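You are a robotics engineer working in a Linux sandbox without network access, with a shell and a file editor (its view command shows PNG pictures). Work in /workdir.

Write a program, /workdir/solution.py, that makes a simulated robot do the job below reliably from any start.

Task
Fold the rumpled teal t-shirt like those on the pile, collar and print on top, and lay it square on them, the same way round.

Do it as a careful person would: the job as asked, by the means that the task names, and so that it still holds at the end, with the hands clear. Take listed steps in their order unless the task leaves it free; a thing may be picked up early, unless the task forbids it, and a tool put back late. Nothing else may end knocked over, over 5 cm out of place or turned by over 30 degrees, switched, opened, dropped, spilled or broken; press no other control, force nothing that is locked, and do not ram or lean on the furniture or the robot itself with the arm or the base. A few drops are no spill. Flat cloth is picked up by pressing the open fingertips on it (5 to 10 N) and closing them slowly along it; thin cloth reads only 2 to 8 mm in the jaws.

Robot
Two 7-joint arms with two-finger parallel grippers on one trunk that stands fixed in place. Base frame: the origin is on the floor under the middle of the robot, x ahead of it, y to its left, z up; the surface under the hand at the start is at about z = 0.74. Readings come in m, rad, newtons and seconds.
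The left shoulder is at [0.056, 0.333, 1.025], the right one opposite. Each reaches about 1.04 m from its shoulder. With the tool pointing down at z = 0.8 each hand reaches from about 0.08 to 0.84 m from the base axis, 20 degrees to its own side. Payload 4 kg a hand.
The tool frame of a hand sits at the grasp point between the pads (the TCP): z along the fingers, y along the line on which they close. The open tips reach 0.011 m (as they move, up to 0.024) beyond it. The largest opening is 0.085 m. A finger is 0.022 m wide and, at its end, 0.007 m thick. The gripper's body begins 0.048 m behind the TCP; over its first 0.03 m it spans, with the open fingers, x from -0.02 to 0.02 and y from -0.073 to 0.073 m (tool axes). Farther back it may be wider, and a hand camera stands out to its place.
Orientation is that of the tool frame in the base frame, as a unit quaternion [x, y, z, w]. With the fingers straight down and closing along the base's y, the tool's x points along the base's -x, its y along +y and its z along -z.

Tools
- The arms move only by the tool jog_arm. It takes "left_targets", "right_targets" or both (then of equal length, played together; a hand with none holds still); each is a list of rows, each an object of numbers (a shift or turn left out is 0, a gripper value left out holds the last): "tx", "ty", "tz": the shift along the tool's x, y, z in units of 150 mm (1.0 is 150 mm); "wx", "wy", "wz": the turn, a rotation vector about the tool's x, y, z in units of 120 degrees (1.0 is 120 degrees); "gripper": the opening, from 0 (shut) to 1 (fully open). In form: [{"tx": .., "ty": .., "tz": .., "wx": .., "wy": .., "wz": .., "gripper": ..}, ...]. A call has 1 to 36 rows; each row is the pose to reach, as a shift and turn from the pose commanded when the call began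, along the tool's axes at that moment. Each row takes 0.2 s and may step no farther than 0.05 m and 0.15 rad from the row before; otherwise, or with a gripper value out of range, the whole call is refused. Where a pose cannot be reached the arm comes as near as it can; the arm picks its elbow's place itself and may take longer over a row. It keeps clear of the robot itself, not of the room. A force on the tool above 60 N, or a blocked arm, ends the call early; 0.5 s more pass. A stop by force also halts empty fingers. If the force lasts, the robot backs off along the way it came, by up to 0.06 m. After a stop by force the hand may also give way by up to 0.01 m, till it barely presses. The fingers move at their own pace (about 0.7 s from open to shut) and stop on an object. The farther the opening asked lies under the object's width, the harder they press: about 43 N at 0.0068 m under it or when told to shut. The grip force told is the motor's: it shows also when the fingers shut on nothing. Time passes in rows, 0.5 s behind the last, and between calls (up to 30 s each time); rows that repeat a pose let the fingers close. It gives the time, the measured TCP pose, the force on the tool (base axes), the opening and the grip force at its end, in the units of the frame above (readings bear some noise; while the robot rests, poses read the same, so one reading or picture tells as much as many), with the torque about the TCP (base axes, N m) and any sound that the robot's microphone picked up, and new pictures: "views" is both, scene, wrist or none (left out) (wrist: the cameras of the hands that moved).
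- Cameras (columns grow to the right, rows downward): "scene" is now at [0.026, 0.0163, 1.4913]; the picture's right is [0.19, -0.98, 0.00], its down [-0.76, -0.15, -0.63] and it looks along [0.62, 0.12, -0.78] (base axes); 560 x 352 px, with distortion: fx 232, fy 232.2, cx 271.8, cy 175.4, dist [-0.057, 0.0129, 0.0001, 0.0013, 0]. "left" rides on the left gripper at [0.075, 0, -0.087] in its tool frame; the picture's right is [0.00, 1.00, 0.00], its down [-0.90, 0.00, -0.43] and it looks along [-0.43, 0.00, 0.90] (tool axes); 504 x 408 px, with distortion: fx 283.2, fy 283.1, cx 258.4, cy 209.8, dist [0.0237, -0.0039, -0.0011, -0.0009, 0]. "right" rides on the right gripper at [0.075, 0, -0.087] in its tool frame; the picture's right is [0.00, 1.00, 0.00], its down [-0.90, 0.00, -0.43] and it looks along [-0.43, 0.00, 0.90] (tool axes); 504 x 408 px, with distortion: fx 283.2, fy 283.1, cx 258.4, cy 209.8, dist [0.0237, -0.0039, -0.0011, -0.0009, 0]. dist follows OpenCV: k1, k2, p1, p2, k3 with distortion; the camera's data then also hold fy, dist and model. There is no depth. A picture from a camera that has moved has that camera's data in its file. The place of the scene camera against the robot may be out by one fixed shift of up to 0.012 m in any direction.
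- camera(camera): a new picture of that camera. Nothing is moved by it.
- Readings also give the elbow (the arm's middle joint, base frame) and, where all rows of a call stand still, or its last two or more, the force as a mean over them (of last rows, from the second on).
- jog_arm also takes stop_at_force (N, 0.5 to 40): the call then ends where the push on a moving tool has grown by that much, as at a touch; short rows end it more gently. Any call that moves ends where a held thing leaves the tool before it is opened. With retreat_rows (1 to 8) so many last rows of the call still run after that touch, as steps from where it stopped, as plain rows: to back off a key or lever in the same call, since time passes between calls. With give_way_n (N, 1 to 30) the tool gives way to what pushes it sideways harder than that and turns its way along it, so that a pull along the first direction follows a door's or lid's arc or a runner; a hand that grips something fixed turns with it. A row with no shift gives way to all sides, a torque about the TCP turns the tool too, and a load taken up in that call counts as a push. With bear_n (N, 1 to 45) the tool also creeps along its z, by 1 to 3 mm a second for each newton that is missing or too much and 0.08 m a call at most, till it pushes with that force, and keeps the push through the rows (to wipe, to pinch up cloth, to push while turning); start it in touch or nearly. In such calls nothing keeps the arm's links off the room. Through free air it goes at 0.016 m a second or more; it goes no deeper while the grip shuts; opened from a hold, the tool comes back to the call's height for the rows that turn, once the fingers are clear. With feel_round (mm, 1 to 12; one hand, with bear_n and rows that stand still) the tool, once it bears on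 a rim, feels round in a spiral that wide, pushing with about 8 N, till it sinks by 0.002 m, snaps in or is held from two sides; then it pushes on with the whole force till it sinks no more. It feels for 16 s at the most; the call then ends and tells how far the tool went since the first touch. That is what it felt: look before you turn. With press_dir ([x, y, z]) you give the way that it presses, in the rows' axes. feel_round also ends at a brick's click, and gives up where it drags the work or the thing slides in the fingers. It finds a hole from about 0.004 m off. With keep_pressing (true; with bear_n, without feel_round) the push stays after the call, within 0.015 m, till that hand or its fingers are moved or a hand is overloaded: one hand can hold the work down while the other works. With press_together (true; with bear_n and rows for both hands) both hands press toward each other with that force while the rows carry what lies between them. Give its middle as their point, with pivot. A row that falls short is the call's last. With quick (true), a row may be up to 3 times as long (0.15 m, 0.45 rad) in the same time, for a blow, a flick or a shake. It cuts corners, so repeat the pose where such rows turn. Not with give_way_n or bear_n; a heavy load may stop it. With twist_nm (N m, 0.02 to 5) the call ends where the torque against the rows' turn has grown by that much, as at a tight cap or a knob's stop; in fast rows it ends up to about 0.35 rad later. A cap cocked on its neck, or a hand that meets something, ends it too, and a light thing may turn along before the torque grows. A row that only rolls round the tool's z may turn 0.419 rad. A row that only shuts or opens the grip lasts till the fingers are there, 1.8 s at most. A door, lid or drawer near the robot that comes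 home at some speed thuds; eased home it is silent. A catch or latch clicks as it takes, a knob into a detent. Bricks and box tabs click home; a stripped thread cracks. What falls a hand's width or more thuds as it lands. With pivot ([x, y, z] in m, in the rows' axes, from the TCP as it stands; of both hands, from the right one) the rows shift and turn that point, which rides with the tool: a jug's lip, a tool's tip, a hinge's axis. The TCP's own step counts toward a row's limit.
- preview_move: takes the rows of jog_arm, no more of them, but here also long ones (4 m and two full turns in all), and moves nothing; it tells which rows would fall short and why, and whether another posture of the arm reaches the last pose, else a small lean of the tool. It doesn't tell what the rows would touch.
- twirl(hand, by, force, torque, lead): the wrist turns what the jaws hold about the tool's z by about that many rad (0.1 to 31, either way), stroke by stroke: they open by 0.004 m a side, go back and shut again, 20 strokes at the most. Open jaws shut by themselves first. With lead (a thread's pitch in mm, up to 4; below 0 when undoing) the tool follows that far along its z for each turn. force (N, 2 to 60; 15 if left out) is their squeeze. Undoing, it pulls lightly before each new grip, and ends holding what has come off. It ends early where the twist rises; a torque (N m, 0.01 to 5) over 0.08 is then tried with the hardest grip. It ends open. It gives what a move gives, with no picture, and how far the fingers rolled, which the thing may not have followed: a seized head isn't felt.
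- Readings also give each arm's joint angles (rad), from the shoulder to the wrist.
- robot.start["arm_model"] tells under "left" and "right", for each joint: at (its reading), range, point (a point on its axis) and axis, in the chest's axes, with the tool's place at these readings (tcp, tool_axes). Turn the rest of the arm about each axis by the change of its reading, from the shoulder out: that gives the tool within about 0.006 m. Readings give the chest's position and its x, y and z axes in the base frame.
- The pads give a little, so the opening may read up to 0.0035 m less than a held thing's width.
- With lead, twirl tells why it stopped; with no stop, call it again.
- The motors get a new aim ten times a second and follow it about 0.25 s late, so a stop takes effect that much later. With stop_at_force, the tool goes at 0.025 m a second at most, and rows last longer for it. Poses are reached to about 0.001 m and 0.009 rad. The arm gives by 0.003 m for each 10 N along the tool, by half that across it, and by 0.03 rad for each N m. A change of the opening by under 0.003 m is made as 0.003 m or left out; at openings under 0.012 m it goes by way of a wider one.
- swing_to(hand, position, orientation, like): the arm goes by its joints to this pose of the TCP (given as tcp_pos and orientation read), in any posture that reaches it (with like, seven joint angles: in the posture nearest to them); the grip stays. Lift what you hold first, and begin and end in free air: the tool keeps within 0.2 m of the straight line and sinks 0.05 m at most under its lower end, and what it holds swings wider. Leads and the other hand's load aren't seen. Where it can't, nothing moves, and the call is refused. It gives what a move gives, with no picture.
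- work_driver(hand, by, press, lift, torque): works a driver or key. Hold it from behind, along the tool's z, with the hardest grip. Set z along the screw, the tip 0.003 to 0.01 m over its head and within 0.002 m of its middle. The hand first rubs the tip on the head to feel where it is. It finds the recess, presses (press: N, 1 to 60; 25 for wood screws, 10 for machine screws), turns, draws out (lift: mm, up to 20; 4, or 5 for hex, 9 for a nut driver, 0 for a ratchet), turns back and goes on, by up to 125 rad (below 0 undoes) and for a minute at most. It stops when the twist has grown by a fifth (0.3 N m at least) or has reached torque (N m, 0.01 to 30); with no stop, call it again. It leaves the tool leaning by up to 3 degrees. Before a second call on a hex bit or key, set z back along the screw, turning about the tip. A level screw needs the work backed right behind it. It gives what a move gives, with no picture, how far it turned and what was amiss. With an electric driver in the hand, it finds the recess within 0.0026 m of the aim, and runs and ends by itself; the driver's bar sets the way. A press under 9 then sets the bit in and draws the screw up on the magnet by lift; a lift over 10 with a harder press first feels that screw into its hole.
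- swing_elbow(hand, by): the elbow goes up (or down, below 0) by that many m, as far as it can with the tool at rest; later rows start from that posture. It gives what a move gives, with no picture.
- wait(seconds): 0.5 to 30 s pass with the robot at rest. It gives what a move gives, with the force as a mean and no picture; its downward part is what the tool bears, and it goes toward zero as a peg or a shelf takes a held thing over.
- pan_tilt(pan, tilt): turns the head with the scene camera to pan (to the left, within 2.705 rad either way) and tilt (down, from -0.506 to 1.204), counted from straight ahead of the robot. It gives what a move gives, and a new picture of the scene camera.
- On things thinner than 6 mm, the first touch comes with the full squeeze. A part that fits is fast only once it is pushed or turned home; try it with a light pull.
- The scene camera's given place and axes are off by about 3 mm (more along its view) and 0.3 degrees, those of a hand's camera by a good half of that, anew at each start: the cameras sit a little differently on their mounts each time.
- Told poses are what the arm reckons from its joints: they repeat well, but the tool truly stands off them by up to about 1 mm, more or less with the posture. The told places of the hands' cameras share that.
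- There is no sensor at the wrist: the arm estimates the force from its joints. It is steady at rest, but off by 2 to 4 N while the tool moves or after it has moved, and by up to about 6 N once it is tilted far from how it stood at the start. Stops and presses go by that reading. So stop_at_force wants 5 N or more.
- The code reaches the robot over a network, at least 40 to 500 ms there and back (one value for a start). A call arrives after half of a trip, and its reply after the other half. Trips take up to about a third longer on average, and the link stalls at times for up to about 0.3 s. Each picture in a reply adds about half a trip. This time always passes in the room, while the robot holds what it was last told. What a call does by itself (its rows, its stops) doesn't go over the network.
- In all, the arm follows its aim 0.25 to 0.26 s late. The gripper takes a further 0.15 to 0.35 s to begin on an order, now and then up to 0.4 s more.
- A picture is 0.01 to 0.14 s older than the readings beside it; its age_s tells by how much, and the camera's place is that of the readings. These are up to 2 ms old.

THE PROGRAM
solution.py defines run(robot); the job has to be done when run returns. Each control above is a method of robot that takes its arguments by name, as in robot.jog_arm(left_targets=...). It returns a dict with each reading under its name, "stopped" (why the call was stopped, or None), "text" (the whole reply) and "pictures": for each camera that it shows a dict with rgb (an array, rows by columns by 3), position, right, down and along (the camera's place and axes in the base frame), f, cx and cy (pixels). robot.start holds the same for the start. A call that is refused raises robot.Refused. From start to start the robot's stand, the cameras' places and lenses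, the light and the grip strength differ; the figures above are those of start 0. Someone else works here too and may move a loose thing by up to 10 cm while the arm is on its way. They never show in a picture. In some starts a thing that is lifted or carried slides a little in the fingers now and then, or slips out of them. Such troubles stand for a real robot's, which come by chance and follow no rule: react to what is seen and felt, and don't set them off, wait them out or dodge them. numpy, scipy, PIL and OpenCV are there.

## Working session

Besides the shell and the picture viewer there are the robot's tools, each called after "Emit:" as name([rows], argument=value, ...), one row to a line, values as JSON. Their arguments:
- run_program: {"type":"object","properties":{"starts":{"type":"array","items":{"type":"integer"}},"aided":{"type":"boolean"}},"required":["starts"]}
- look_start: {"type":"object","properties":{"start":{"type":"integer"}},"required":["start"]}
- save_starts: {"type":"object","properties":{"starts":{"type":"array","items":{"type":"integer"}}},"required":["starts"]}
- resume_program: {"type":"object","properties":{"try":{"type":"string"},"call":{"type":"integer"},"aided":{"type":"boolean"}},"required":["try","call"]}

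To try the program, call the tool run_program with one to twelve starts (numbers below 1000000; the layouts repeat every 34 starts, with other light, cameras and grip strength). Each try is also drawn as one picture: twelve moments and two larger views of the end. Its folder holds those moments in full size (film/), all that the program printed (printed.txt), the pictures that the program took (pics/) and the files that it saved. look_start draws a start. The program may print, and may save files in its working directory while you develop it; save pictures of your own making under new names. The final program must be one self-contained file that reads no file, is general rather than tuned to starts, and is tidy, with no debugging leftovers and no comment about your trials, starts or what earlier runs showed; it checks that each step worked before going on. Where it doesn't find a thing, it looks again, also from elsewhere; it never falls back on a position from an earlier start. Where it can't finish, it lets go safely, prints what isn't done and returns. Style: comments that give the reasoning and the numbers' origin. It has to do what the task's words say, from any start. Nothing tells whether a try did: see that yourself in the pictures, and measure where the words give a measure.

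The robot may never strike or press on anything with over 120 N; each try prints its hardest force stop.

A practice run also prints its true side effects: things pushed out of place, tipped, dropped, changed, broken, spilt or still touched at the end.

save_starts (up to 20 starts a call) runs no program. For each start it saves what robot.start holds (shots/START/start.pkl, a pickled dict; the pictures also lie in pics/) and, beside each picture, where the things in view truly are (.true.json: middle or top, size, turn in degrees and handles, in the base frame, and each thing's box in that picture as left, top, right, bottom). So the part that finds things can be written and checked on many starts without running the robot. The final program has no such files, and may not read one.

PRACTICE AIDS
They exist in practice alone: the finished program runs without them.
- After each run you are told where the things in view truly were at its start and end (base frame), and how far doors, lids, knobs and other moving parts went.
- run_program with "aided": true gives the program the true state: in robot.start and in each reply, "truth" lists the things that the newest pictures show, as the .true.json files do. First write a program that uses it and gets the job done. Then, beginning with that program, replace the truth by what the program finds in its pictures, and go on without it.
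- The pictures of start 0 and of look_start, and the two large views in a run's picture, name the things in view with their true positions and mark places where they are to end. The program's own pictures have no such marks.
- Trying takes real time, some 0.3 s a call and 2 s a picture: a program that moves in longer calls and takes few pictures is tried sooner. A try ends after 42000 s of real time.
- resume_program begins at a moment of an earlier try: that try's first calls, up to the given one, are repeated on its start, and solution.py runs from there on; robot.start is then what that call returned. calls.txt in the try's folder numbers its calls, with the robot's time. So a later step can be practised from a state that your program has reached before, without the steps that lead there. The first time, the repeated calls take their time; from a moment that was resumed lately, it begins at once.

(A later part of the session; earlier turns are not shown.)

```bash
cd /workdir/dev; cat work.py
```

```text
# ---------------------------------------------------------------- the job

INSET = 0.02                                      # of a pinch from the cloth's edge: a finger's width
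HANG = 0.71                                       # height at which a shirt, two piles long, hangs free


class Job:
    def __init__(self, robot):
        self.robot, self.arms = robot, Arms(robot)
        self.table = 0.74
        self.pile = None
        self.halved = None

    # ---- looking

    def shot(self, camera):
        """A camera's latest picture, and the pixels in which the robot may hide things."""
        picture = self.arms.pictures[camera]
        hidden = np.zeros(picture["rgb"].shape[:2], np.uint8)
        if camera != "scene":
            tcp, axes = self.arms.measured(camera)
            hidden[int(pixels(picture, tcp + axes @ [0.013, 0, SHUT_TIP + 0.003])[1]):] = 1
            return picture, hidden > 0
        for hand in HANDS:
            tcp, axes = self.arms.measured(hand)
            chain = [SHOULDER[hand], np.array(self.arms.read[hand + "_elbow"]), tcp - axes[:, 2] * HAND,
                     tcp - axes[:, 2] * 0.1, tcp + axes @ [0.07, 0, -0.11], tcp - axes[:, 2] * 0.03]
            for point in np.vstack([np.linspace(a, b, 12) for a, b in zip(chain, chain[1:])]):
                depth = (point - picture["position"]) @ picture["along"]
                if depth > 0.1:
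                    cv2.circle(hidden, tuple(map(int, pixels(picture, point))), int(picture["f"] * 0.07 / depth), 1, -1)
        return picture, hidden > 0

    def view(self, *cameras, above=0.005):
        """The table as the cameras' latest pictures show it, with the pile left out."""
        shots = [self.shot(camera) for camera in cameras]
        view = View(level(self.table + above), *shots)
        covered = np.zeros(PLAN.shape[:2], np.uint8)
        for picture, _ in shots:
            eye, foot = np.array(picture["position"]), self.pile.corners()
            top = eye[:2] + (foot - eye[:2]) * (eye[2] - self.table - above) / max(eye[2] - self.pile_top, 0.05)
            cells = ((np.vstack([foot, top]) - PLAN[0, 0]) / CELL)[:, ::-1].astype(np.int32)
            cv2.fillConvexPoly(covered, cv2.convexHull(cells), 1)
        # The scene camera's place may be out by 0.012 m, which slanting rays make twice as much.
        covered = morph(covered, cv2.MORPH_DILATE, 0.025 if "scene" in cameras else 0.015)
        view.cloth &= ~covered
        view.seen &= ~covered
        return view

    def shirt(self, view):
        mask = largest(morph(view.cloth, cv2.MORPH_OPEN, 0.005))
        if area(mask) < 0.004:
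            raise Upset("the shirt is not to be seen on the table")
        return view.cloth & morph(mask, cv2.MORPH_DILATE, 0.01)

    def check_unmoved(self, before, points):
        """The arms can hide cloth but not add any: new cloth near the points means that it was moved."""
        fresh = self.view("scene").cloth & before.seen & ~morph(before.cloth, cv2.MORPH_DILATE, 0.015)
        fresh &= np.any([within(point, 0.3) for point in points], axis=0)
        LOG.write(f"      fresh {area(fresh):.4f}\n")
        if area(fresh) > V.get("fresh", 0.002):
            raise Missed("the shirt has been moved")

    def park(self, hand):
        return to((0.42, 0.42 * SIDE[hand]), self.table + 0.3, 0, PINCH_OPEN, (0, 0))

    def survey(self):
        """Find the table's free part, its height, and the pile."""
        arms = self.arms
        for hand in HANDS:
            arms.swing(hand, to((0.48, 0.3 * SIDE[hand]), self.table + 0.28, 0, FULL_OPEN, (0, 0)))
        arms.take(self.robot.pan_tilt(pan=0.15, tilt=0.95))
        arms.move({"left": [to((0.7, 0.2), 1.2, grip=PINCH_OPEN)], "right": [self.park("right")]}, views="scene")
        view = View(level(self.table), self.shot("scene"))
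        labels, count = ndimage.label(view.cloth)
        blobs = sorted((labels == k for k in range(1, count + 1)), key=area)[-2:]
        # The pile is the one that fills its rectangle, as far as the arms let it be seen.
        heap, pile = sorted(blobs, key=lambda m: area(m & view.seen) / area(box_round(m, 0).mask(CELL) & view.seen))
        middle, picture = PLAN[heap].mean(0), arms.pictures["scene"]
        self.near = table_edge(view, picture, middle, 0, -1, 0.25)
        self.right = table_edge(view, picture, (self.near + 0.12, middle[1]), 1, -1, 0.1)
        self.table = self.touch("right", (self.near + 0.15, self.right + 0.08), self.table + 0.02)
        self.measure_pile(box_round(pile, 0))
        self.mid = (self.right + self.pile.middle[1] - self.pile.width / 2) / 2
        print("table", np.round([self.table, self.near, self.right], 3), "pile", np.round([self.pile_top, *self.pile.middle, self.pile.angle, self.pile.length, self.pile.width, self.print_to_fold], 3))

    def touch(self, hand, xy, above):
        """The height of what lies under xy, felt with the fingertips."""
        self.arms.move({hand: [to(xy, above + 0.1), to(z=above)]})
        if not self.arms.move({hand: [to(z=above - 0.07)]}, pace=0.005, stop_at_force=5)["stopped"]:
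            raise Upset("felt no table where it should be")
        height = self.arms.tips(hand)[2]
        self.arms.move({hand: [to(z=height + 0.1)]})
        return height

    def look_at_pile(self, rough, leftward=0.):
        spot = spot_to_see("left", np.append(rough.point(-0.03, leftward), self.table), 0.46, 0, 0, (0.12, 0))
        self.arms.move({"left": [spot], "right": [self.park("right")]}, views="both")
        return self.shot("left")

    def measure_pile(self, rough):
        """Look at the pile from two places for its height, and from above for its outline and print."""
        aside, above = (self.look_at_pile(rough, leftward) for leftward in (-0.2, -0.02))
        self.pile_top = height_of(aside[0], above[0], PLAN[rough.mask(-0.07)], self.table)
        # The top shirt's rounded edges are widest some 0.005 m under its top.
        view = View(level(self.pile_top - 0.005), above)
        self.pile = box_round(largest(morph(view.cloth & rough.mask(0.04), cv2.MORPH_OPEN, 0.005)), 0)
        lettering = print_middle(view, self.pile.mask(-0.02))
        note("pile", view, [lettering], [np.vstack([self.pile.corners()] * 2)])
        self.print_to_fold = self.pile.length / 2 + self.pile.local(lettering)[0]

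    # ---- handling

    def close_on(self, points, before):
        """Press the open tips on the cloth at {hand: xy} and close them along it."""
        arms = self.arms
        for hand in points:
            arms.aim[hand] = arms.measured(hand)
        arms.move({h: [to(xy, self.table + 0.045), to(z=self.table + 0.007)] for h, xy in points.items()})
        arms.squeeze(list(points))
        print("  grip", [round(arms.opening(h) * 1000, 1) for h in points], [round(arms.read[h + "_wrist_force"][2]) for h in points])
        for hand in points:
            if not self.holds(hand):
                raise Missed(f"the {hand} fingers closed on nothing")
        self.check_unmoved(before, points.values())

    def holds(self, hand):
        return self.arms.spot[hand][4] < 0.001 < self.arms.opening(hand)

    def take_corner(self, hand, choose, radii=(0.06,), above=0.005):
        """Pinch the corner that choose(view) gives as (tip, the way it points), with a closer look
        for each radius that it is sought in. The other hand stays as it is."""
        for tries_left in (2, 1, 0):
            try:
                before = self.view("scene")
                tip, out = choose(self.view("scene", above=above))
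                for radius in radii:
                    yaw = self.corner_yaw(hand, tip, out)
                    spot = spot_to_see(hand, np.append(tip, self.table), 0.08 + 1.5 * radius, yaw, PINCH_OPEN)
                    self.arms.move({hand: [spot]}, views="both")
                    self.check_unmoved(before, [tip])
                    view = self.view(hand)
                    was = tip
                    tip, way = tip_of(view.cloth & view.seen & within(tip, radius), out)
                    note("corner", view, [was, tip])
                return self.close_on({hand: tip - unit(way + out) * INSET}, before)
            except Missed as missed:
                print("  MISSED", missed)
                if not tries_left:
                    raise
                self.let_go([hand])

    def corner_yaw(self, hand, tip, out):
        """The fingers close across the corner; but where the hand has to lean, across the arm, so
        that both tips still come down on the table."""
        arm = tip - SHOULDER[hand][:2]
        if np.linalg.norm(arm) > 0.7:
            return heading(arm)
        return wrap(heading(out) - 0.2 * SIDE[hand], math.pi) + 0.2 * SIDE[hand]

    def let_go(self, hands, park=True):
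        """Open, wait for the fingers, back off along them, and look from the parking places."""
        ways = {}
        for hand in hands:
            here, back = self.arms.spot[hand][:3], -self.arms.aim[hand][1][:, 2]
            steps = [here + back * distance for distance in (0.002, 0.004, 0.006, 0.008, 0.07)]
            ways[hand] = [to(p[:2], p[2], grip=0.03) for p in steps] + [to(z=steps[-1][2] + 0.07)] + [self.park(hand)] * park
        self.arms.move(ways, views="scene")

    def pair(self, middle, angle, span, z, yaw=None):
        """Waypoints for both hands, `span` apart on a line that heads for the left one."""
        return {h: to(middle + along(angle) * SIDE[h] * span / 2, z, yaw) for h in HANDS}

    def carry(self, *pairs, **how):
        return self.arms.move({h: [pair[h] for pair in pairs] for h in HANDS}, **how)

    def span(self):
        return np.linalg.norm(self.arms.tips("left") - self.arms.tips("right"))

    def stretch(self, middle, angle, z, least, most):
        """Lift by both hands, draw them apart till the cloth is taut, and ease off again."""
        self.carry(self.pair(middle, angle, min(least, self.span()), z, 0))
        self.carry(self.pair(middle, angle, most, z), pace=0.005, stop_at_force=5)
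        span = self.span() - 0.022
        self.carry(self.pair(middle, angle, span, z), views="scene")
        print("  span", round(span, 3))
        return span

    # ---- spreading

    def chest(self, view):
        """The tip of the lobe that bears the print, as the collar lies just beyond the lettering."""
        mask = self.shirt(view)
        middle, lettering = PLAN[mask].mean(0), print_middle(view, mask)
        tip = farthest(mask if lettering is None else mask & within(lettering, 0.09), middle)
        note("chest", view, [tip[0], middle] + [lettering] * (lettering is not None))
        return tip

    def trail(self, hand):
        """Let the shirt hang from one hand, then draw it out so that its lowest corner lies alone."""
        side, free = SIDE[hand], OTHER[hand]
        self.arms.move({hand: [to(z=self.arms.spot[hand][2] + 0.15), to((0.55, self.mid - 0.19 * side), self.table + HANG, 0, lean=(0, 0)),
                               to((0.55, self.mid + 0.29 * side), self.table + 0.29)],
                        free: [self.park(free)] * 3}, views="scene")

    def corner_toward(self, direction):
        def choose(view):
            corner = tip_of(self.shirt(view), direction)
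            note("toward", view, [corner[0]])
            return corner
        return choose

    def take_hem(self):
        """From any state to one corner of the hem in each hand."""
        upper = "left" if self.chest(self.view("scene", above=0.025))[0][1] > 0.02 else "right"
        lower = OTHER[upper]
        self.take_corner(upper, self.chest, (0.09, 0.03), above=0.025)
        mark(self, "chest")
        # Hung by its chest, a shirt's lowest point is a corner of the hem.
        self.trail(upper)
        self.take_corner(lower, self.corner_toward((0, SIDE[lower])))
        mark(self, "hem")
        # Hung by chest and corner, its lowest point is the hem's other corner: lay it down so.
        skew = -0.26 * SIDE[lower]
        end = np.array([self.near + 0.08, self.mid - 0.04 * SIDE[lower]])
        other_corner = self.corner_toward(along(skew + 0.45 * SIDE[lower]))
        for tries_left in (2, 1, 0):
            span = self.stretch(end + along(skew) * 0.48, skew + math.pi / 2, self.table + 0.48, 0.44, 0.72)
            self.carry(self.pair(end, skew + math.pi / 2, span, self.table + 0.06), views="scene")
            apart = np.linalg.norm(other_corner(self.view("scene"))[0] - self.arms.tips(lower)[:2])
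            print("  apart", round(apart, 3))
            # The hem is some 1.6 times as wide as the folded shirts, less what is rolled up at the hand.
            if 0.88 < apart / self.pile.width < 1.85 or not tries_left:
                break
            self.let_go([lower])
            self.take_corner(lower, other_corner)
        self.let_go([upper])
        self.take_corner(upper, other_corner)
        mark(self, "both")

    def print_faces_robot(self, x):
        wall = np.dstack([np.full(PLAN.shape[:2], x), PLAN[..., 1], PLAN[..., 0] + 0.4])
        view = View(wall, self.shot("scene"))
        sheet = largest(view.cloth & (np.abs(wall[..., 1] - self.mid) < 0.33) & (wall[..., 2] > self.table + 0.08))
        note(f"hang {area(view.print & sheet):.4f}", view)
        return area(view.print & sheet) > 0.0008

    def spread(self):
        """Hang the shirt by its hem and lay it down, print up, along the table's depth."""
        self.take_hem()
        span = self.stretch(np.array([0.62, self.mid]), math.pi / 2, self.table + HANG, 0.33, 0.52)
        first, last = self.near + 0.68, max(self.near - 0.01, 0.25)
        if self.print_faces_robot(0.62):
            first, last = max(self.near - 0.02, 0.23), self.near + 0.68
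        # Going down no faster than along, the hands keep the cloth that is laid from bunching.
        low = max(0.025, HANG - 0.02 - abs(last - first))
        self.carry(self.pair(np.array([first, self.mid]), math.pi / 2, span, self.table + HANG), views="scene")
        self.carry(self.pair(np.array([last, self.mid]), math.pi / 2, span, self.table + low), views="scene")
        self.let_go(HANDS)
        mark(self, "spread")

    # ---- folding

    def flat_shirt(self, view, angle=None):
        """A Box on the shirt's middle line, level with the print and heading for the collar, as wide
        as the shirt; None unless the body lies spread, print up, with its sides straight."""
        mask = self.shirt(view)
        lettering = print_middle(view, mask)
        if lettering is None:
            return None
        frame = Box(lettering, heading(lettering - PLAN[mask].mean(0)) if angle is None else angle)
        for _ in range(3):
            # The sleeves end 0.1 m under the print.
            (left, one, stray), (right, two, other) = (edge_of(mask, frame, -0.33, -0.13, side) for side in (1, -1))
            frame = Box(frame.point(0, (left - right) / 2), (one + two) / 2, 0, left + right)
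        below = reach_of(mask, Box(frame.middle, frame.angle + math.pi / 2), (-0.18, 0, 0.18), 1).min()
        print("  flat?", np.round([frame.width, one - two, stray, other, frame.local(lettering)[1], below, math.degrees(frame.angle)], 3).tolist())
        note("flat", view, [lettering], [[frame.point(0.2, s * frame.width / 2), frame.point(-0.5, s * frame.width / 2)] for s in (1, -1)])
        spread = 1.42 < frame.width / self.pile.width < 1.85 and abs(one - two) < 0.2 and max(stray, other) < 0.012
        # A hem that is turned back could come into the pinch unless 0.21 m show beyond the fold.
        whole = abs(frame.local(lettering)[1]) < 0.03 and below > self.print_to_fold + 0.21
        return frame if spread and whole else None

    def half_shirt(self, view, angle):
        """A Box in the middle of the cross fold, heading for the collar; None unless that fold is
        straight and as far under the print as it should be."""
        mask = self.shirt(view)
        lettering = print_middle(view, mask)
        if lettering is None:
            return None
        for _ in range(2):
            below, across, stray = edge_of(mask, Box(lettering, angle + math.pi / 2), -0.17, 0.17, 1)
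            angle = across - math.pi / 2
        frame = Box(lettering - along(angle) * below, angle)
        print("  half?", np.round([below, stray, math.degrees(angle), *reach_of(mask, Box(frame.middle, across), (-0.14, -0.07, 0.07, 0.14), -1), *[reach_of(mask, frame, [0.04], s)[0] for s in (1, -1)]], 3).tolist())
        note("half", view, [lettering], [[frame.point(0, 0.25), frame.point(0, -0.25)]])
        return frame if abs(below - self.print_to_fold) < 0.03 and stray < 0.012 else None

    def overlook(self, middle, angle, yaw, grip):
        """Both hand cameras' view of the shirt from 0.5 m up, which is true to about 0.003 m."""
        points = {h: np.append(middle + along(angle) * SIDE[h] * 0.15, self.table) for h in HANDS}
        self.arms.move({h: [spot_to_see(h, points[h], 0.4, yaw, grip)] for h in HANDS}, views="both")
        return self.view(*HANDS)

    def pick_up(self, points):
        """Pinch two points with a fold's ridge running from one to the other. Returns their distance."""
        before = self.view("scene")
        self.arms.move({h: [to(xy, self.table + 0.12, lean=(0, 0))] for h, xy in points.items()}, views="both")
        self.check_unmoved(before, points.values())
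        self.close_on(points, before)
        return np.linalg.norm(points["left"] - points["right"])

    def halve(self, rough):
        """Lift the shirt by the two ends of the cross fold and lay it down again, so that the lower
        half trails under the upper one. It ends with its collar to the left."""
        turned = 1 if math.cos(rough.angle) > 0 else -1
        depth = self.print_to_fold + V.get("deeper", 0.)
        view = self.overlook(rough.point(-depth + 0.05, 0), rough.angle + turned * math.pi / 2, wrap(rough.angle - math.pi / 2), PINCH_OPEN)
        flat = self.flat_shirt(view, rough.angle)
        if flat is None:
            raise Missed("the shirt does not lie as it seemed to")
        middle, yaw = flat.point(-depth, 0), wrap(flat.angle - math.pi / 2)
        for hand in HANDS:
            self.arms.spot[hand][3] = yaw
        span = self.pick_up({h: flat.point(-depth, turned * SIDE[h] * (flat.width / 2 - INSET)) for h in HANDS}) + V.get("pull", 0.012)
        # The hand nearer to the robot has to stay out of the other arm's way.
        goal = Box((max(self.near + 0.24, 0.5), self.mid - 0.19 + 0.06 * turned), math.pi / 2 - 0.17 * turned)
        start, high = goal.point(self.pile.length + 0.07, 0), self.table + self.pile.length + 0.04

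        def hands(place, yaw, z, lean):
            pair = self.pair(place, yaw + (1 + turned) * math.pi / 2, span, z, yaw)
            pair["right"][5:] = -along(yaw - math.pi / 2) * lean
            return pair

        last = goal.angle - math.pi / 2
        self.carry(hands(middle, yaw, self.table + 0.03, 0), hands(middle, yaw, high - 0.03, 0),
                   *[hands(middle + (start - middle) * s, yaw + (last - yaw) * s, high, 0.45 * s) for s in np.linspace(0, 1, 7)[1:]], views="both")
        self.carry(hands(goal.middle, last, self.table + 0.02, 0.3), pace=0.035, views="both")
        self.let_go(HANDS)
        self.halved = goal.angle
        mark(self, "halved")

    def lay_on_pile(self, rough):
        """Hang the halved shirt by its right side fold. Laid leftward onto the pile, its lower end
        becomes the left flap; on the way back the body covers it and the right flap trails under."""
        arms, pile = self.arms, self.pile
        view = self.overlook(rough.point(pile.length / 2, -0.03), rough.angle, rough.angle, V.get("open", 0.06))
        half = self.half_shirt(view, rough.angle)
        if half is None:
            raise Missed("the shirt does not lie as it seemed to")
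        line = -pile.width / 2 + V.get("narrow", 0.004)
        top = reach_of(self.shirt(view), Box(half.middle, half.angle + math.pi / 2), [line], -1)[0]
        ends = {"left": min(top, pile.length - 0.025) - V.get("inset", 0.035), "right": V.get("inset2", 0.022)}
        for hand in HANDS:
            arms.spot[hand][3] = half.angle
        note("ends", view, [half.point(e, line) for e in ends.values()])
        span = self.pick_up({h: half.point(e, line) for h, e in ends.items()}) + V.get("pull2", 0.008)
        self.halved = None
        self.fly(half.point(sum(ends.values()) / 2, line), half.angle, span, sum(ends.values()) / 2)

    def fly(self, middle, angle, span, above_fold):
        arms, pile = self.arms, self.pile
        lengthwise = above_fold - pile.length / 2 + V.get("forward", 0.)

        def hands(place, angle, z, left=(0, 0), right=0., twist=0.):
            pair = self.pair(place, angle, span, z, angle)
            pair["left"][5:] = left
            pair["right"][3] += twist
            pair["right"][5:] = along(angle + twist + math.pi / 2) * right
            return pair

        def over(leftward, height, *leans):
            return hands(pile.point(lengthwise, leftward), pile.angle, self.pile_top + height, *leans)

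        high, aloft = V.get("high", 0.52), np.array([0.56, self.mid + 0.03])
        line = 1.5 * pile.width + V.get("line", 0.0)
        turn_at = pile.width / 2 - V.get("short", 0.015)
        self.carry(hands(middle, angle, self.table + 0.03), hands(aloft, angle, self.pile_top + high), views="both")
        print("  held", [round(arms.opening(h) * 1000, 1) for h in HANDS])
        wall = np.dstack([np.full(PLAN.shape[:2], aloft[0]), PLAN[..., 1], PLAN[..., 0] + 0.4]); note("side", View(wall, self.shot("scene")))
        self.carry(*[hands(aloft, angle + (pile.angle - angle) * s, self.pile_top + high, (0.6 * s, 0), 0.9 * s) for s in np.linspace(0, 1, 7)[1:]],
                   over(line - high, high, (0.6, 0), 1.45, -0.25), pace=V.get("pace", 0.04), views="both")
        err = lambda p: [round(float(np.linalg.norm(arms.tips(h) - p[h][:3])), 3) for h in HANDS]
        print("  high", err(over(line - high, high)))
        arms.take(self.robot.wait(seconds=1))
        self.carry(over(turn_at, line - turn_at, (0.25, 0.45), 1.45, -0.25), over(turn_at, line - pile.width / 2, (0.25, 0.45), 1.45, -0.25), pace=V.get("pace2", 0.028), views="both")
        print("  turn", err(over(turn_at, line - pile.width / 2)))
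        lean = V.get("lean", 0.5)
        self.carry(over(-pile.width / 2 + V.get("end", 0.03), V.get("drop", 0.022), (0, lean), lean), pace=V.get("pace2", 0.028), views="both")
        print("  end", err(over(-pile.width / 2 + V.get("end", 0.03), V.get("drop", 0.022))))
        self.let_go(HANDS, park=False)
        arms.move({"left": [to(z=self.table + 0.35, lean=(0, 0))], "right": [to((0.4, self.mid - 0.05), self.table + 0.25)]})
        mark(self, "stacked")

    def judge(self):
        view = View(level(self.pile_top + 0.01), self.look_at_pile(self.pile))
        mask = largest(view.cloth & view.seen & self.pile.mask(0.2))
        local, lettering = self.pile.local(PLAN[mask]), print_middle(view, mask)
        note("end", view, [], [np.vstack([self.pile.corners()] * 2)])
        half = np.array([self.pile.length, self.pile.width]) / 2
        print("over far,left", (local.max(0) - half).round(3), "near,right", (-local.min(0) - half).round(3), "print", None if lettering is None else self.pile.local(lettering).round(3))
        return True

    def put_down(self):
        """Lay whatever is held on the table, drawn out, and let go of it."""
        held = sorted((h for h in HANDS if self.holds(h)), key=self.arms.opening)
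        if held and self.arms.spot[held[-1]][2] > self.table + 0.1:
            hand, self.halved = held[-1], None
            self.let_go([OTHER[hand]])
            self.trail(hand)
            self.arms.move({hand: [to((self.near + 0.15, self.mid + 0.2 * SIDE[hand]), self.table + 0.05)]})
        self.let_go(HANDS, park=False)

    def next_step(self):
        """Look how the shirt lies and take it one step further. Returns whether it is on the pile."""
        for hand in HANDS:
            if self.arms.twisted(hand):
                self.arms.swing(hand, self.park(hand))
        self.arms.move({h: [self.park(h)] for h in HANDS}, views="scene")
        view = self.view("scene")
        half = None if self.halved is None else self.half_shirt(view, self.halved)
        flat = None if half else self.flat_shirt(view)
        if half:
            self.lay_on_pile(half)
            return self.judge()
        if flat:
            self.halve(flat)
        else:
            self.halved = None
            self.spread()
        return False
```

```bash
cd /workdir/dev; cat dbg.py; cat var.py; cat x3.py; cat x2.py; cat j2.py; cat mkvar.py; cat mock.py; cat kin.py
```

```text
import time, pickle
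V = {}
T0 = time.time()
NOTE = [0]
PILE = {}
def trace(arms, reply):
    r = arms.read
    s = " ".join(f"{h[0].upper()}{arms.tips(h).round(3).tolist()} F{np.round(r[h + '_wrist_force']).astype(int).tolist()} o{r[h + '_opening'] * 1000:.1f}" for h in HANDS)
    LOG.write(f"[{r['clock']:.1f}|{time.time() - T0:.0f}] {s} {reply.get('stopped') or ''}\n")
    LOG.write(f"      q {np.round(r['left_joint angles'], 2).tolist()} {np.round(r['right_joint angles'], 2).tolist()}\n")
    for t in reply.get("truth") or []:
        if "yaw" in t and PILE.get(t["foot_top_z"][0]) != t["centre"]:
            PILE[t["foot_top_z"][0]] = t["centre"]; LOG.write(f"      pile {t['centre']} {t['yaw']}\n")
        if "own_corners" in t:
            LOG.write(f"      truth {t['own_corners']} neck {t.get('neck')} top {t.get('top_z')} open {t.get('lies_open')} box {t.get('corners')}\n")
    LOG.flush()
LOG = open("log.txt", "w")
def note(name, view, points=(), lines=()):
    im, nearest = None, np.full(PLAN.shape[:2], np.inf)
    for picture, hidden in view.shots:
        shown = lay_out(picture, picture["rgb"], view.points); distance = np.linalg.norm(view.points - picture["position"], axis=-1)
        better = (lay_out(picture, ~hidden, view.points) > 0.5) & (distance < nearest); nearest[better] = distance[better]
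        im = shown if im is None else np.where(better[..., None], shown, im)
    im = (255 * (im / 255.) ** 0.7).astype(np.uint8)
    im[view.cloth & ~morph(view.cloth, cv2.MORPH_ERODE, CELL)] = (255, 80, 80)
    im[view.print] = (255, 0, 255)
    im[~view.seen] //= 2
    px = lambda p: tuple(int(v) for v in ((np.array(p[:2]) - PLAN[0, 0]) / CELL)[::-1])
    for k, p in enumerate(points):
        cv2.circle(im, px(p), 4, [(255, 255, 0), (0, 90, 255), (255, 0, 255), (255, 128, 0)][k % 4], 2)
    for l in lines:
        cv2.polylines(im, [np.array([px(p) for p in l])], False, (255, 255, 0), 1)
    im = np.ascontiguousarray(im[::-1, ::-1][30:420, 30:540])
    cv2.putText(im, f"{NOTE[0]} {name}", (3, 16), 0, 0.6, (255, 0, 0), 2)
    cv2.imwrite(f"n{NOTE[0]:02d}_{name.split()[0]}.png", im[..., ::-1])
    NOTE[0] += 1
def mark(job, n):
    LOG.write(f"== {n}\n"); print(n, round(job.arms.read["clock"]), round(time.time() - T0))
    if time.time() - T0 > V.get("limit", 1e9): raise SystemExit
VARIANTS={(0.5031, 0.2058): {}, (0.4553, 0.2978): {'end': 0.045}, (0.5173, 0.2874): {'open': 0.075}, (0.4685, 0.2752): {'open': 0.045}, (0.4883, 0.2386): {'lean': 0}, (0.5063, 0.198): {'line': 0.025}, (0.4823, 0.2492): {'line': -0.02}, (0.486, 0.2422): {'inset': 0.05}, (0.4957, 0.2233): {'lean': 0.9, 'end': 0.015}, (0.5435, 0.3828): {'end': 0.015, 'drop': 0.012}, (0.4266, 0.1716): {'pull2': 0.02}, (0.5561, 0.2904): {'pace2': 0.04, 'line': 0.015}}
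def run(robot):
    import traceback
    V.update(VARIANTS[min(VARIANTS,key=lambda k:np.linalg.norm(np.array(k)-robot.start['left_tcp_pos'][:2]))]); print(V)
    job=Job(robot); job.survey()
    if V.get('mock'):
        c=robot.c; chest=job.chest
        job.chest=lambda view: (lambda n:(n,unit(n-c.x[:,:2].mean(0))))(c.x[c.near(0,0.085,1),:2].astype(float))
        if V.get('flat'):
            c.x[:,0]=job.near+0.355+V['flat']*(0.34-c.U[:,1]); c.x[:,1]=job.mid-V['flat']*c.U[:,0]; c.x[:,2]=0.745+c.U[:,2]*c.th*0.55; c.v[:]=0; robot.quiet=0; robot.wait(1)
    spread=job.spread
    def limited():
        if time.time()-T0>V.get('nonew',2500): raise SystemExit
        spread()
    job.spread=limited
    upset=False
    try:
        for k in range(8):
            try:
                if upset: job.put_down()
                upset=False
                if job.next_step(): break
            except (Upset,robot.Refused) as e:
                print('UPSET',round(job.arms.read['clock']),repr(e)[:140],[f.name for f in traceback.extract_tb(e.__traceback__)][2:]); upset=True
    except SystemExit: print('limit')
def run(robot):
    import traceback
    job=Job(robot); arms=job.arms
    def step(name,f):
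        LOG.write(f"== {name}\n"); worst.clear(); t=arms.read['clock']
        try: f()
        except BaseException as e: print(name,'FAILED',repr(e)[:200], [(f.name,f.lineno) for f in traceback.extract_tb(e.__traceback__)][2:5])
        print(name,'short',worst,'t',round(arms.read['clock']-t))
        try: arms.move({h:[to(z=max(arms.spot[h][2],job.table+0.25))] for h in HANDS}); arms.move({'right':[job.park('right')]}); arms.move({'left':[job.park('left')]})
        except BaseException as e: print(' park FAILED',repr(e)[:200])
    job.survey()
    worst=[]; play=arms.play; move=arms.move
    def checked(rows,views,**how):
        r=play(rows,views,**how)
        for h in rows[0]:
            e=np.linalg.norm(arms.tips(h)-rows[-1][h][1][:3])
            if e>0.004: worst.append((h,round(float(e),3),rows[-1][h][1][:3].round(2).tolist(),arms.read['clock']))
        if 'short' in r['text'] or 'reach' in r['text']: LOG.write('TEXT '+r['text'][:600]+'\n')
        return r
    arms.play=checked
    floor=[0.2]
    def lifted(ways,**k):
        ways={h:[w.copy() for w in ws] for h,ws in ways.items()}
        for h,ws in ways.items():
            for w in ws:
                if w[2]<job.table+floor[0] and not w[1]>job.pile.middle[1]-0.17: w[2]=job.table+floor[0]
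        if k.get('views') and k['views']!='scene': k['views']='scene'
        return move(ways,**k)
    arms.move=lifted
    def fake(points):
        arms.move({h:[to(xy,job.table+0.12,lean=(0,0)),to(grip=0)] for h,xy in points.items()})
        return np.linalg.norm(points['left']-points['right'])
    job.pick_up=fake
    job.view=lambda *a,**k:None
    def hang():
        for lower in HANDS:
            skew=-0.26*SIDE[lower]; end=np.array([job.near+0.08,job.mid-0.04*SIDE[lower]])
            job.carry(job.pair(end+along(skew)*0.48,skew+math.pi/2,0.56,job.table+0.48,0),job.pair(end,skew+math.pi/2,0.56,job.table+0.06))
        for first,last in((job.near+0.68,max(job.near-0.01,0.25)),(max(job.near-0.02,0.23),job.near+0.68)):
            job.carry(job.pair(np.array([0.62,job.mid]),math.pi/2,0.4,job.table+HANG,0))
            job.carry(job.pair(np.array([first,job.mid]),math.pi/2,0.4,job.table+HANG),views='scene')
            job.carry(job.pair(np.array([last,job.mid]),math.pi/2,0.4,job.table+0.025),views='scene')
    step('hang',hang)
    for ang,x in((0.,job.near+0.48),(math.pi,job.near+0.22)):
        flat=Box((x,job.mid),ang,0,0.45); job.flat_shirt=lambda *a:flat
        step(f'halve{ang:.0f}',lambda:job.halve(flat))
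        turned=1 if ang==0 else -1
        half=Box((max(job.near+0.24,0.5),job.mid-0.19+0.06*turned),math.pi/2-0.17*turned)
        job.half_shirt=lambda *a:half; job.shirt=lambda v:Box(half.point(0.165,0),half.angle,0.33,0.45).mask()
        globals()['note']=lambda *a,**k:None
        step(f'fly{ang:.0f}',lambda:(job.lay_on_pile(half),job.look_at_pile(job.pile)))
    print('real',round(time.time()-T0),'clock',arms.read['clock'])
from run import *
J=(0,1,4,3)
many([((cat('core.py','dbg.py','work.py','x2.py'),s,0),dict(nocloth=True)) for s in J])
for s in J: print(s,open(f'/tmp/m/{s}_0/printed.txt').read())
import pickle,sys
def make(D):
    out={}
    for s,v in D.items():
        p=pickle.load(open(f'/workdir/shots/{s}/start.pkl','rb'))['left_tcp_pos'][:2]
        out[tuple(round(float(a),4) for a in p)]=v
    assert len(out)==len(D)
    open('/workdir/dev/var.py','w').write('VARIANTS='+repr(out)+'\n')
if __name__=='__main__': make({0:{}})
"""Local stand-in for the robot: same API, own cloth model and renderer."""
import numpy as np, cv2, math, pickle, json, os, time, copy
from PIL import Image
from scipy.spatial.transform import Rotation as Rot
from scipy.spatial import ConvexHull
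import cloth as CL
from cloth import Cloth, v4, raster, F, I
from kin import Arm
HERE=os.path.dirname(os.path.abspath(__file__))
class Refused(Exception): pass
def tipx(w): return 0.011+0.0571*(math.sqrt(1-((w/2-0.0051)/0.0571)**2)-0.7556)
rv=lambda v:Rot.from_rotvec(v).as_matrix()
H=('left','right')
def texture(S):
    t=np.zeros((800,800,3),np.uint8); t[:]=(34,104,96)
    cv2.putText(t,'BRAMELUNE',(305,200),0,1.05,(215,220,205),5); cv2.putText(t,'taps and bottles',(328,236),0,0.55,(215,220,205),2)
    cv2.ellipse(t,(400,0),(95,85),0,0,180,(25,80,75),3)
    return t
def tube(a,b,r,n=8):
    d=b-a; u=np.cross(d,[0.3,0.5,0.8]); u/=np.linalg.norm(u); w=np.cross(d/np.linalg.norm(d),u); d1=d/np.linalg.norm(d)
    ring=np.array([u*math.cos(t)+w*math.sin(t) for t in np.arange(n)*2*math.pi/n])*r
    cs=[(a-d1*r*0.8,0.2)]+[(a+d*s,1) for s in np.linspace(0,1,5)]+[(b+d1*r*0.8,0.2)]
    V=np.vstack([c+ring*k for c,k in cs]); T=[]
    for s in range(len(cs)-1):
        for i in range(n): j=(i+1)%n; T+=[(s*n+i,s*n+j,s*n+n+i),(s*n+j,s*n+n+j,s*n+n+i)]
    return V,np.array(T)
def segdist(a,b,c,d):
    t=np.linspace(0,1,7)[:,None]; P=a+(b-a)*t; e=d-c; u=np.clip((P-c)@e/(e@e),0,1)[:,None]
    return np.linalg.norm(P-c-u*e,axis=1).min()
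class Robot:
    Refused=Refused
    def __init__(s,start=1,heap=0,out=None,aided=False,nocloth=False,slip=0.,**kw):
        s.rng=np.random.default_rng(start*100+(heap or 0)); d=pickle.load(open(f'{HERE}/../shots/{start%34}/start.pkl','rb'))
        tr=json.load(open(f'{HERE}/../shots/{start%34}/pics/000_scene.true.json'))['things']
        s.pile=np.array(tr[1]['centre'][:2]); s.x0=s.pile[0]-0.204; s.y0=s.pile[1]-0.826; s.aided=aided; s.out=out; s.nocloth=nocloth; s.slip=slip
        s.model=d['arm_model']; s.arm={h:Arm(s.model[h],np.array(d['chest position'])) for h in H}; s.q={h:s.arm[h].at.copy() for h in H}
        s.pose={h:s.arm[h].fk(s.q[h])[:2] for h in H}; s.cmd=dict(s.pose); s.w={h:0.085 for h in H}; s.aim=dict(s.w); s.force={h:0. for h in H}; s.hold={h:None for h in H}
        s.head=list(d['head pan, tilt']); s.f=d['pictures']['scene']['f']; s.clock=0.; s.quiet=9.; s.active=0.; s.n=0; s.film=[]; s.warned=set(); s.nextfilm=0; s.events=[]
        s.camerr=np.array([0.006,-0.007,0.004])+s.rng.normal(0,0.002,3)
        s.c=c=Cloth(**kw); s.tex=texture(c.S); s.setboxes()
        hp=pickle.load(open(f'{HERE}/heaps.pkl','rb')) if heap is not None else None
        if hp is not None and len(hp[0])==c.n:
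            x=hp[heap%len(hp)].copy(); x[:,:2]-=x[:,:2].mean(0); n=x[c.neck,:2]; t=np.array(tr[0]['neck'][:2])-tr[0]['centre'][:2]
            c.x[:,:3]=x@rv([0,0,math.atan2(t[1],t[0])-math.atan2(n[1],n[0])]).T+[*tr[0]['centre'][:2],0]
        s.start=s.reply(None,['scene','right','left']); s.start['arm_model']=s.model
    def setboxes(s):
        x0,y0,p=s.x0,s.y0,s.pile
        s.B=[((x0,y0,0.715),(x0+0.75,y0+1,0.74),s.c.mut),((p[0]-0.177,p[1]-0.14,0.73),(p[0]+0.177,p[1]+0.14,0.779),0.6),((-1,y0+1.01,0),(2,2,3),0.4),((x0+0.76,-2,0),(2,2,3),0.4),((-2,-2,-1),(2,2,0),0.5),((-0.2,-0.45,0.72),(0.17,0.45,0.74),0.4)]
        s.c.boxes(s.B)
    def surf(s,p):
        return max([hi[2] for lo,hi,m in s.B[:2] if lo[0]<p[0]<hi[0] and lo[1]<p[1]<hi[1]],default=0)
    def sink(s,p,R,w):
        tips=[p+R@[a,b,tipx(w)] for a in(-0.011,0.011) for b in(-w/2-0.004,w/2+0.004)]
        return max(s.surf(t)-t[2] for t in tips)
    def warn(s,m):
        k=(m[:18],s.n)
        if k not in s.warned: s.warned.add(k); s.events.append((round(s.clock,1),m)); print(f'  !!MOCK {s.clock:.1f} {m}')
    def links(s,h):
        p,R,P,A=s.arm[h].fk(s.q[h]); p,R=s.pose[h]; w=s.w[h]
        L=[(P[1],P[3],0.055),(P[3],P[5],0.047),(P[5],p-R[:,2]*0.15,0.046),(p+R@[0,-0.03-w/4,-0.065],p+R@[0,0.03+w/4,-0.065],0.022),(p-R[:,2]*0.15,p-R[:,2]*0.09,0.04),(p+R@[0.075,0,-0.105],p+R@[0.06,0,-0.16],0.022)]
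        return L+[(p+R@[0,k*(w/2+0.006),tipx(w)-0.006],p+R@[0,k*(w/2+0.01),-0.05],0.008) for k in(-1,1)]
    def check(s):
        L={h:s.links(h) for h in H}
        for h in H:
            for k,(a,b,r) in enumerate(L[h]):
                for e in(a,b):
                    if e[1]+r>s.y0+1.01 or e[0]+r>s.x0+0.76: s.warn(f'wall {h} link {k}')
                    if k<6 and e[2]-r<s.surf(e): s.warn(f'table {h} link {k}')
                if k>0 and segdist(a,b,np.array([-0.04,0,0.8]),np.array([-0.02,0,1.5]))<r+0.07: s.warn(f'head {h} link {k}')
        d=min((segdist(a,b,c,e)-r-q,i,j) for i,(a,b,r) in enumerate(L['left'][:6]) for j,(c,e,q) in enumerate(L['right'][:6]))
        if d[0]<0.015: s.warn(f'arms close together {d}')
    def tick(s,goal,dt=0.2):
        """goal: {hand:(p,R)}; hands go there in dt"""
        old=dict(s.pose); w0=dict(s.w); c=s.c; s.over=0
        for h in H:
            floor=0.003 if s.hold[h] is not None and len(s.hold[h][0]) else 0.
            s.w[h]+=np.clip(max(s.aim[h],floor)-s.w[h],-0.12*dt,0.12*dt)
            p,R=goal.get(h,s.cmd[h]); pen=max(0,s.sink(p,R,s.w[h])); s.force[h]=pen*4000+(4 if pen>0 else 0)
            if s.force[h]>60: s.warn(f'force {h} {s.force[h]:.0f}')
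            p=p+[0,0,pen]
            if np.abs(p-old[h][0]).max()>1e-5 or np.abs(R-old[h][1]).max()>1e-5:
                s.q[h],e=s.arm[h].ik(s.q[h],p,R)
                if e>0.003: s.warn(f'short {h} {e:.3f} at {p.round(2)} q {s.q[h].round(2)}'); p,R=s.arm[h].fk(s.q[h])[:2]
            s.pose[h]=(p,R)
        s.check(); s.clock+=dt
        if s.nocloth: return
        near=any(np.linalg.norm(c.x[:,:3]-(s.pose[h][0]+s.pose[h][1][:,2]*0.01),axis=1).min()<0.06 for h in H)
        if near: s.quiet=0
        if s.quiet>0.6: return
        s.active+=dt; n=max(1,round(dt/0.008)); caps={h:s.links(h)[2:] for h in H}; back=c.x.copy()
        for h in H:
            p,R=old[h]
            if s.w[h]<w0[h]-1e-6 and s.hold[h] is None and s.aim[h]<0.03 or s.hold[h] is None and s.w[h]<w0[h]-1e-6 and s.force[h]>0:
                l=(c.x[:,:3]-p)@R; t=tipx(w0[h]); sel=np.where((np.abs(l[:,0])<0.0135)&(np.abs(l[:,1])<w0[h]/2+0.006)&(l[:,2]<t+0.003)&(l[:,2]>-0.03)&(c.w>0))[0]
                a=l[sel]; b=a.copy(); b[:,1]*=0.06; hgt=t-a[:,2]
                ymax=np.abs(a[:,1]).max(initial=0); b[:,2]=tipx(0)-np.minimum(0.05,hgt+0.8*(ymax-np.abs(a[:,1])))
                if len(sel): c.w[sel]=0; s.hold[h]=(sel,a,b,w0[h])
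            elif s.hold[h] is not None and (s.w[h]>w0[h]+1e-6 or s.w[h]<0.004 and s.pose[h][0][2]>0.85 and s.rng.random()<s.slip*dt):
                if s.w[h]<=w0[h]+1e-6: s.warn(f'slip {h}'); s.slipped=True
                c.w[s.hold[h][0]]=1; s.hold[h]=None
        ws={h:Rot.from_matrix(old[h][1].T@s.pose[h][1]).as_rotvec() for h in H}
        for i in range(n):
            u=(i+1)/n; C=[];Rr=[]
            for h in H:
                p=old[h][0]+(s.pose[h][0]-old[h][0])*u; w=w0[h]+(s.w[h]-w0[h])*u; vel=(s.pose[h][0]-old[h][0])/dt
                if s.hold[h] is not None:
                    R=old[h][1]@rv(ws[h]*u); sel,a,b,wa=s.hold[h]; k=min(1,(wa-w)/(wa-0.003)); l=a+(b-a)*k
                    c.kv[sel,:3]=(l@R.T+p-c.x[sel,:3])/0.008
                if near:
                    for j,(a,b,r) in enumerate(caps[h]):
                        if j>=4 and (s.hold[h] is not None or w<0.012): continue
                        C.append((a-vel*dt*(1-i/n),b-a,vel)); Rr.append(r)
            c.caps(np.array(C).reshape(-1,3,3),Rr); c.advance()
        s.quiet=s.quiet+dt if np.percentile(np.abs(c.x-back).max(1),99)<0.004*dt else 0
        if all(s.hold[h] is not None for h in H):
            a,b=(s.hold[h][0] for h in H); rest=np.linalg.norm(c.U[a,None,:2]-c.U[None,b,:2],axis=2); cur=np.linalg.norm(c.x[a,None,:3]-c.x[None,b,:3],axis=2)
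            s.over=(cur-rest).max()-0.01
            if (cur-rest).max()>0.06: s.warn(f'overstretched by {(cur-rest).max():.3f}')
        if s.out and s.active>=s.nextfilm: s.nextfilm=s.active+1.; s.film.append(s.shot())
    def shot(s,big=1):
        o=np.array([0.15,-1.15,1.6]); al=np.array([0.55,0.1,0.9])-o; al/=np.linalg.norm(al); r=np.cross(al,[0,0,1]); r/=np.linalg.norm(r)
        im=s.render(dict(position=o,right=r,down=np.cross(al,r),along=al,f=290*big,fy=290*big,cx=130*big,cy=110*big),260*big,220*big,True)
        cv2.putText(im,f'{s.clock:.0f}',(2,12),0,0.45,(255,0,0)); return im
    def render(s,p,W,Hh,thin=False):
        o=p['position']; M=np.array([p['right'],p['down'],p['along']]); u,v=np.meshgrid((np.arange(W)-p['cx'])/p['f'],(np.arange(Hh)-p['cy'])/p['fy'])
        D=(np.stack([u,v,np.ones_like(u)],-1)@M).astype(F); D[np.abs(D)<1e-7]=1e-7; Z=np.zeros((Hh,W),F); im=np.zeros((Hh,W,3),F)
        for k,((lo,hi,m),col) in enumerate(zip(s.B,[(190,182,170),(30,92,86),(160,153,140),(165,158,145),(120,110,98),(50,50,52)])):
            t0=(np.array(lo,F)-o.astype(F))/D; t1=(np.array(hi,F)-o.astype(F))/D; tn=np.minimum(t0,t1).max(-1); hit=(tn<np.maximum(t0,t1).min(-1))&(tn>0); hit&=1/np.maximum(tn,1e-6)>Z
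            Z[hit]=1/tn[hit]; im[hit]=col
            if k==1:
                P=o+D[hit]*tn[hit][:,None]; im[hit]=s.tex[np.clip(((hi[0]-P[:,0])*1000).astype(int),0,799),np.clip(((s.pile[1]-P[:,1])*1000+400).astype(int),0,799)]*np.where(P[:,2:]>0.778,0.9,0.6)
        O=np.zeros((Hh,W,4),F); ID=np.full((Hh,W),-1,I); c=s.c
        def draw(V,T,A,id0):
            l=(V-o)@M.T; z=np.where(l[:,2]>0.02,1/np.maximum(l[:,2],0.02),-1)
            raster(len(T),np.ascontiguousarray(T,I),v4(np.c_[l[:,0]*z*p['f']+p['cx'],l[:,1]*z*p['fy']+p['cy'],z]),A,W,Hh,Z,O,ID,id0)
        CL.normals(c.n,c.x,c.nrm,len(c.T),c.T); light=np.abs(c.nrm[:,:3]@[-0.35,-0.3,0.89])
        draw(c.x[:,:3],c.T,v4(np.c_[c.U[:,:2],light]),0)
        for h in H:
            for j,(a,b,r) in enumerate(s.links(h)):
                if j==5 and p.get('hand')==h: continue
                V,T=tube(a,b,r*(0.3 if thin and j<3 else 1)); draw(V,T,v4(np.c_[np.full(len(V),215. if j<3 else 28.),np.zeros((len(V),2))]),100000)
        m=(ID>=0)&(ID<100000); a=O[m]; col=s.tex[np.clip((a[:,1]*1000).astype(int),0,799),np.clip((a[:,0]*1000+400).astype(int),0,799)].astype(F)
        col[c.side[ID[m]]==1]=(34,104,96) if not thin else (60,90,150); im[m]=col*(0.5+0.55*a[:,2:3]); m=ID>=100000; im[m]=O[m][:,:1]
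        im=cv2.GaussianBlur(im,(0,0),0.6)+s.rng.normal(0,1.5,im.shape).astype(F)
        return np.clip(im,0,255).astype(np.uint8)
    def picture(s,name):
        if name=='scene':
            pan,t=s.head; al=np.array([math.cos(t)*math.cos(pan),math.cos(t)*math.sin(pan),-math.sin(t)]); r=np.array([math.sin(pan),-math.cos(pan),0]); dn=np.cross(al,r)
            p=dict(position=np.array([0,0,1.548])+al*0.06+dn*0.014,right=r,down=dn,along=al,f=s.f,fy=s.f,cx=272.,cy=175.); W,Hh=560,352; err=s.camerr
        else:
            t,R=s.pose[name]; p=dict(position=t+R@[0.075,0,-0.087],right=R[:,1],down=R@[-0.902,0,-0.432],along=R@[-0.432,0,0.902],f=283.2,fy=283.2,cx=258.,cy=210.,hand=name); W,Hh=504,408; err=0
        p['rgb']=s.render(p,W,Hh); p['position']=p['position']+err; p.update(dist=np.zeros(5),model='radial',age_s=0.03)
        if s.out:
            Image.fromarray(p['rgb']).save(f'{s.out}/pics/{s.n:03d}_{name}.png'); json.dump({k:(v.tolist() if isinstance(v,np.ndarray) else v) for k,v in p.items() if k!='rgb'},open(f'{s.out}/pics/{s.n:03d}_{name}.json','w'))
        return p
    def truth(s):
        c=s.c; x=c.x[:,:3].astype(float); r=lambda a:np.round(a,3).tolist()
        return [dict(name='teal t-shirt',centre=r(x.mean(0)),corners=[],top_z=r(x[:,2].max()),own_corners=r(x[c.corner]),neck=r(x[c.neck])),dict(name='folded teal t-shirt',centre=[*r(s.pile),0.769])]
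    def reply(s,stopped,cams=()):
        d=dict(stopped=stopped,text='',clock=round(s.clock,1))
        for h in H:
            p,R=s.pose[h]; d.update({h+'_tcp_pos':p.round(4).tolist(),h+'_orientation':Rot.from_matrix(R).as_quat().round(4).tolist(),h+'_wrist_force':(s.rng.normal(0,1,3)+[0,0,s.force[h]]).round(1).tolist(),
                h+'_opening':round(float(s.w[h]),4),h+'_grasp_force':33. if s.aim[h]<0.002 else 0.1,h+'_joint angles':s.q[h].round(3).tolist(),h+'_elbow':s.arm[h].fk(s.q[h])[2][3].round(3).tolist()})
        d['chest position']=[0,0,1.025]; d['head pan, tilt']=list(s.head); d['pictures']={c:s.picture(c) for c in cams}
        if s.aided and cams: d['truth']=s.truth()
        s.n+=1; return d
    def jog_arm(s,left_targets=None,right_targets=None,views=None,stop_at_force=None,bear_n=None,quick=False):
        rows={h:r for h,r in zip(H,(left_targets,right_targets)) if r}; n=len(next(iter(rows.values()))); P={}
        if not 1<=n<=36 or any(len(r)!=n for r in rows.values()): raise Refused('row count')
        for h,rs in rows.items():
            p0,R0=s.cmd[h]; P[h]=[(p0,R0,None)]
            for r in rs:
                p=p0+R0@np.array([r.get(k,0) for k in('tx','ty','tz')])*0.15; R=R0@rv(np.array([r.get(k,0) for k in('wx','wy','wz')])*2*math.pi/3); k=3 if quick else 1
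                w=Rot.from_matrix(P[h][-1][1].T@R).as_rotvec()
                if np.linalg.norm(p-P[h][-1][0])>0.05*k or np.linalg.norm(w)>(0.15*k if np.linalg.norm(w[:2])>1e-3 or quick else 0.419) or not 0<=r.get('gripper',0)<=1: raise Refused(f'row {len(P[h])} steps farther than a row can')
                P[h].append((p,R,r.get('gripper')))
        stopped=None; s.slipped=False; s.tick({},0.1)
        for i in range(1,n+1):
            for h in P:
                if P[h][i][2] is not None: s.aim[h]=P[h][i][2]*0.085
                p,R=P[h][i][:2]
                if bear_n: p=p+R[:,2]*(0.0005-s.sink(p,R,s.w[h]))/max(0.3,-R[2,2])
                if stop_at_force and s.sink(p,R,s.w[h])>0: p=p+[0,0,s.sink(p,R,s.w[h])-0.0003]; stopped=f'stopped in row {i} ({h} hand): the force on the tool changed by as much as was asked'
                s.cmd[h]=(p,R)
            s.tick({h:s.cmd[h] for h in P})
            if all(np.abs(P[h][i][0]-P[h][i-1][0]).max()<1e-6 for h in P):
                while any(abs(s.w[h]-s.aim[h])>0.0035 for h in P): s.tick({})
            if stop_at_force and s.over>0.004: stopped='the force on the tool changed by as much as was asked'
            if s.slipped: stopped='a held thing left the tool'
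            if stopped: break
        s.tick({},0.24); s.tick({},0.24)
        for h in P:
            if np.linalg.norm(s.pose[h][0]-s.cmd[h][0])>0.02: s.cmd[h]=s.pose[h]
        return s.reply(stopped,(['scene'] if views in('both','scene') else [])+(list(P) if views in('both','wrist') else []))
    def swing_to(s,hand,position,orientation,like=None):
        R=Rot.from_quat(orientation).as_matrix(); q,e=s.arm[hand].ik(like,np.array(position),R,200)
        if e>0.003: raise Refused('no posture')
        s.q[hand]=q; s.cmd[hand]=s.pose[hand]=(np.array(position),R); s.clock+=8; return s.reply(None)
    def wait(s,seconds):
        for i in range(round(seconds/0.2)): s.tick({})
        return s.reply(None)
    def camera(s,camera): s.tick({},0.2); return s.reply(None,[camera])
    def pan_tilt(s,pan,tilt):
        s.head=[pan,tilt]
        for i in range(7): s.tick({})
        return s.reply(None,['scene'])
    def top(s,res=0.003):
        p=dict(position=np.array([s.x0+0.33,s.y0+0.48,10.74]),right=np.array([0,-1.,0]),down=np.array([-1.,0,0]),along=np.array([0,0,-1.]),f=10/res,fy=10/res,cx=0.58/res,cy=0.44/res)
        return s.render(p,int(1.16/res),int(0.88/res),True)
    def savefilm(s,path,n=40,lo=0,hi=None):
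        f=s.film[lo:hi]; f=[f[int(i)] for i in np.linspace(0,len(f)-1,min(n,len(f)))]; f+=[f[0]*0]*(-len(f)%8)
        Image.fromarray(np.vstack([np.hstack(f[i:i+8]) for i in range(0,len(f),8)])).save(path)
def make_heaps(k=4,**kw):
    out=[]
    for seed in range(k):
        rng=np.random.default_rng(seed); c=Cloth(**kw); c.x[:,2]+=0.745; c.boxes([((-2,-2,0.6),(2,2,0.74),0.7)])
        uv=[(0.0,0.47),(0.05,0.42),(-0.1,0.3),(0.15,0.5)][seed%4]; g=np.hypot(c.U[:,0]-uv[0],c.U[:,1]-uv[1])<0.02; c.w[g]=0
        for i in range(int(8.5/0.008)):
            t=i*0.008; ctr=c.x[g,:3].mean(0); vz=0.3 if t<2 else 0 if t<3 else -0.125 if t<7 else 0; om=(1.5 if 3.5<t<7 else 0)
            c.kv[g,:3]=np.array([0,0,vz])+np.cross([0,0,om],c.x[g,:3]-ctr)+(0.05*np.array([math.cos(2*t+seed),math.sin(2*t+seed),0]) if 3.5<t<7 else 0)
            if t>7: c.w[:]=1
            c.advance()
        out.append(c.x[:,:3].copy())
    pickle.dump(out,open(f'{HERE}/heaps.pkl','wb'))
if __name__=='__main__':
    make_heaps()
    ims=[]
    for k in range(4): r=Robot(1,k); ims.append(r.start['pictures']['scene']['rgb']); print(r.truth()[0])
    Image.fromarray(np.vstack([np.hstack(ims[:2]),np.hstack(ims[2:])])).save('t.png')
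import numpy as np, math
from scipy.spatial.transform import Rotation as Rot
class Arm:
    def __init__(s,m,chest):
        s.at=np.array(m['at']); s.lo,s.hi=np.array(m['range']).T; s.pt=np.array(m['point'])+chest
        s.ax=np.array(m['axis']); s.ax/=np.linalg.norm(s.ax,axis=1)[:,None]
        s.tcp=np.array(m['tcp'])+chest; s.R=Rot.from_matrix(np.array(m['tool_axes']).T).as_matrix()
    def fk(s,q):
        Rs=Rot.from_rotvec(s.ax*(q-s.at)[:,None]).as_matrix(); R=np.eye(3); t=np.zeros(3); P=[];A=[]
        for k in range(7):
            p=R@s.pt[k]+t; P.append(p); A.append(R@s.ax[k]); R=R@Rs[k]; t=p-R@s.pt[k]
        return R@s.tcp+t,R@s.R,np.array(P),np.array(A)
    def ik(s,q,p,R,n=30,wq=None):
        q=np.array(q,float)
        for i in range(n):
            pc,Rc,P,A=s.fk(q); e=np.r_[p-pc,0.3*Rot.from_matrix(R@Rc.T).as_rotvec()]
            if np.linalg.norm(e)<2e-4: break
            J=np.r_[np.cross(A,pc-P).T,0.3*A.T]; w=np.ones(7) if wq is None else np.array(wq,float)
            for _ in range(3):
                dq=w*(J.T@np.linalg.solve((J*w)@J.T+4e-4*np.eye(6),e))
                bad=((q>=s.hi-1e-6)&(dq>0))|((q<=s.lo+1e-6)&(dq<0))
                if not bad.any(): break
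                w[bad]=0
            q=np.clip(q+dq*min(1,0.15/max(1e-9,np.abs(dq).max())),s.lo,s.hi)
        return q,np.linalg.norm(e)
```

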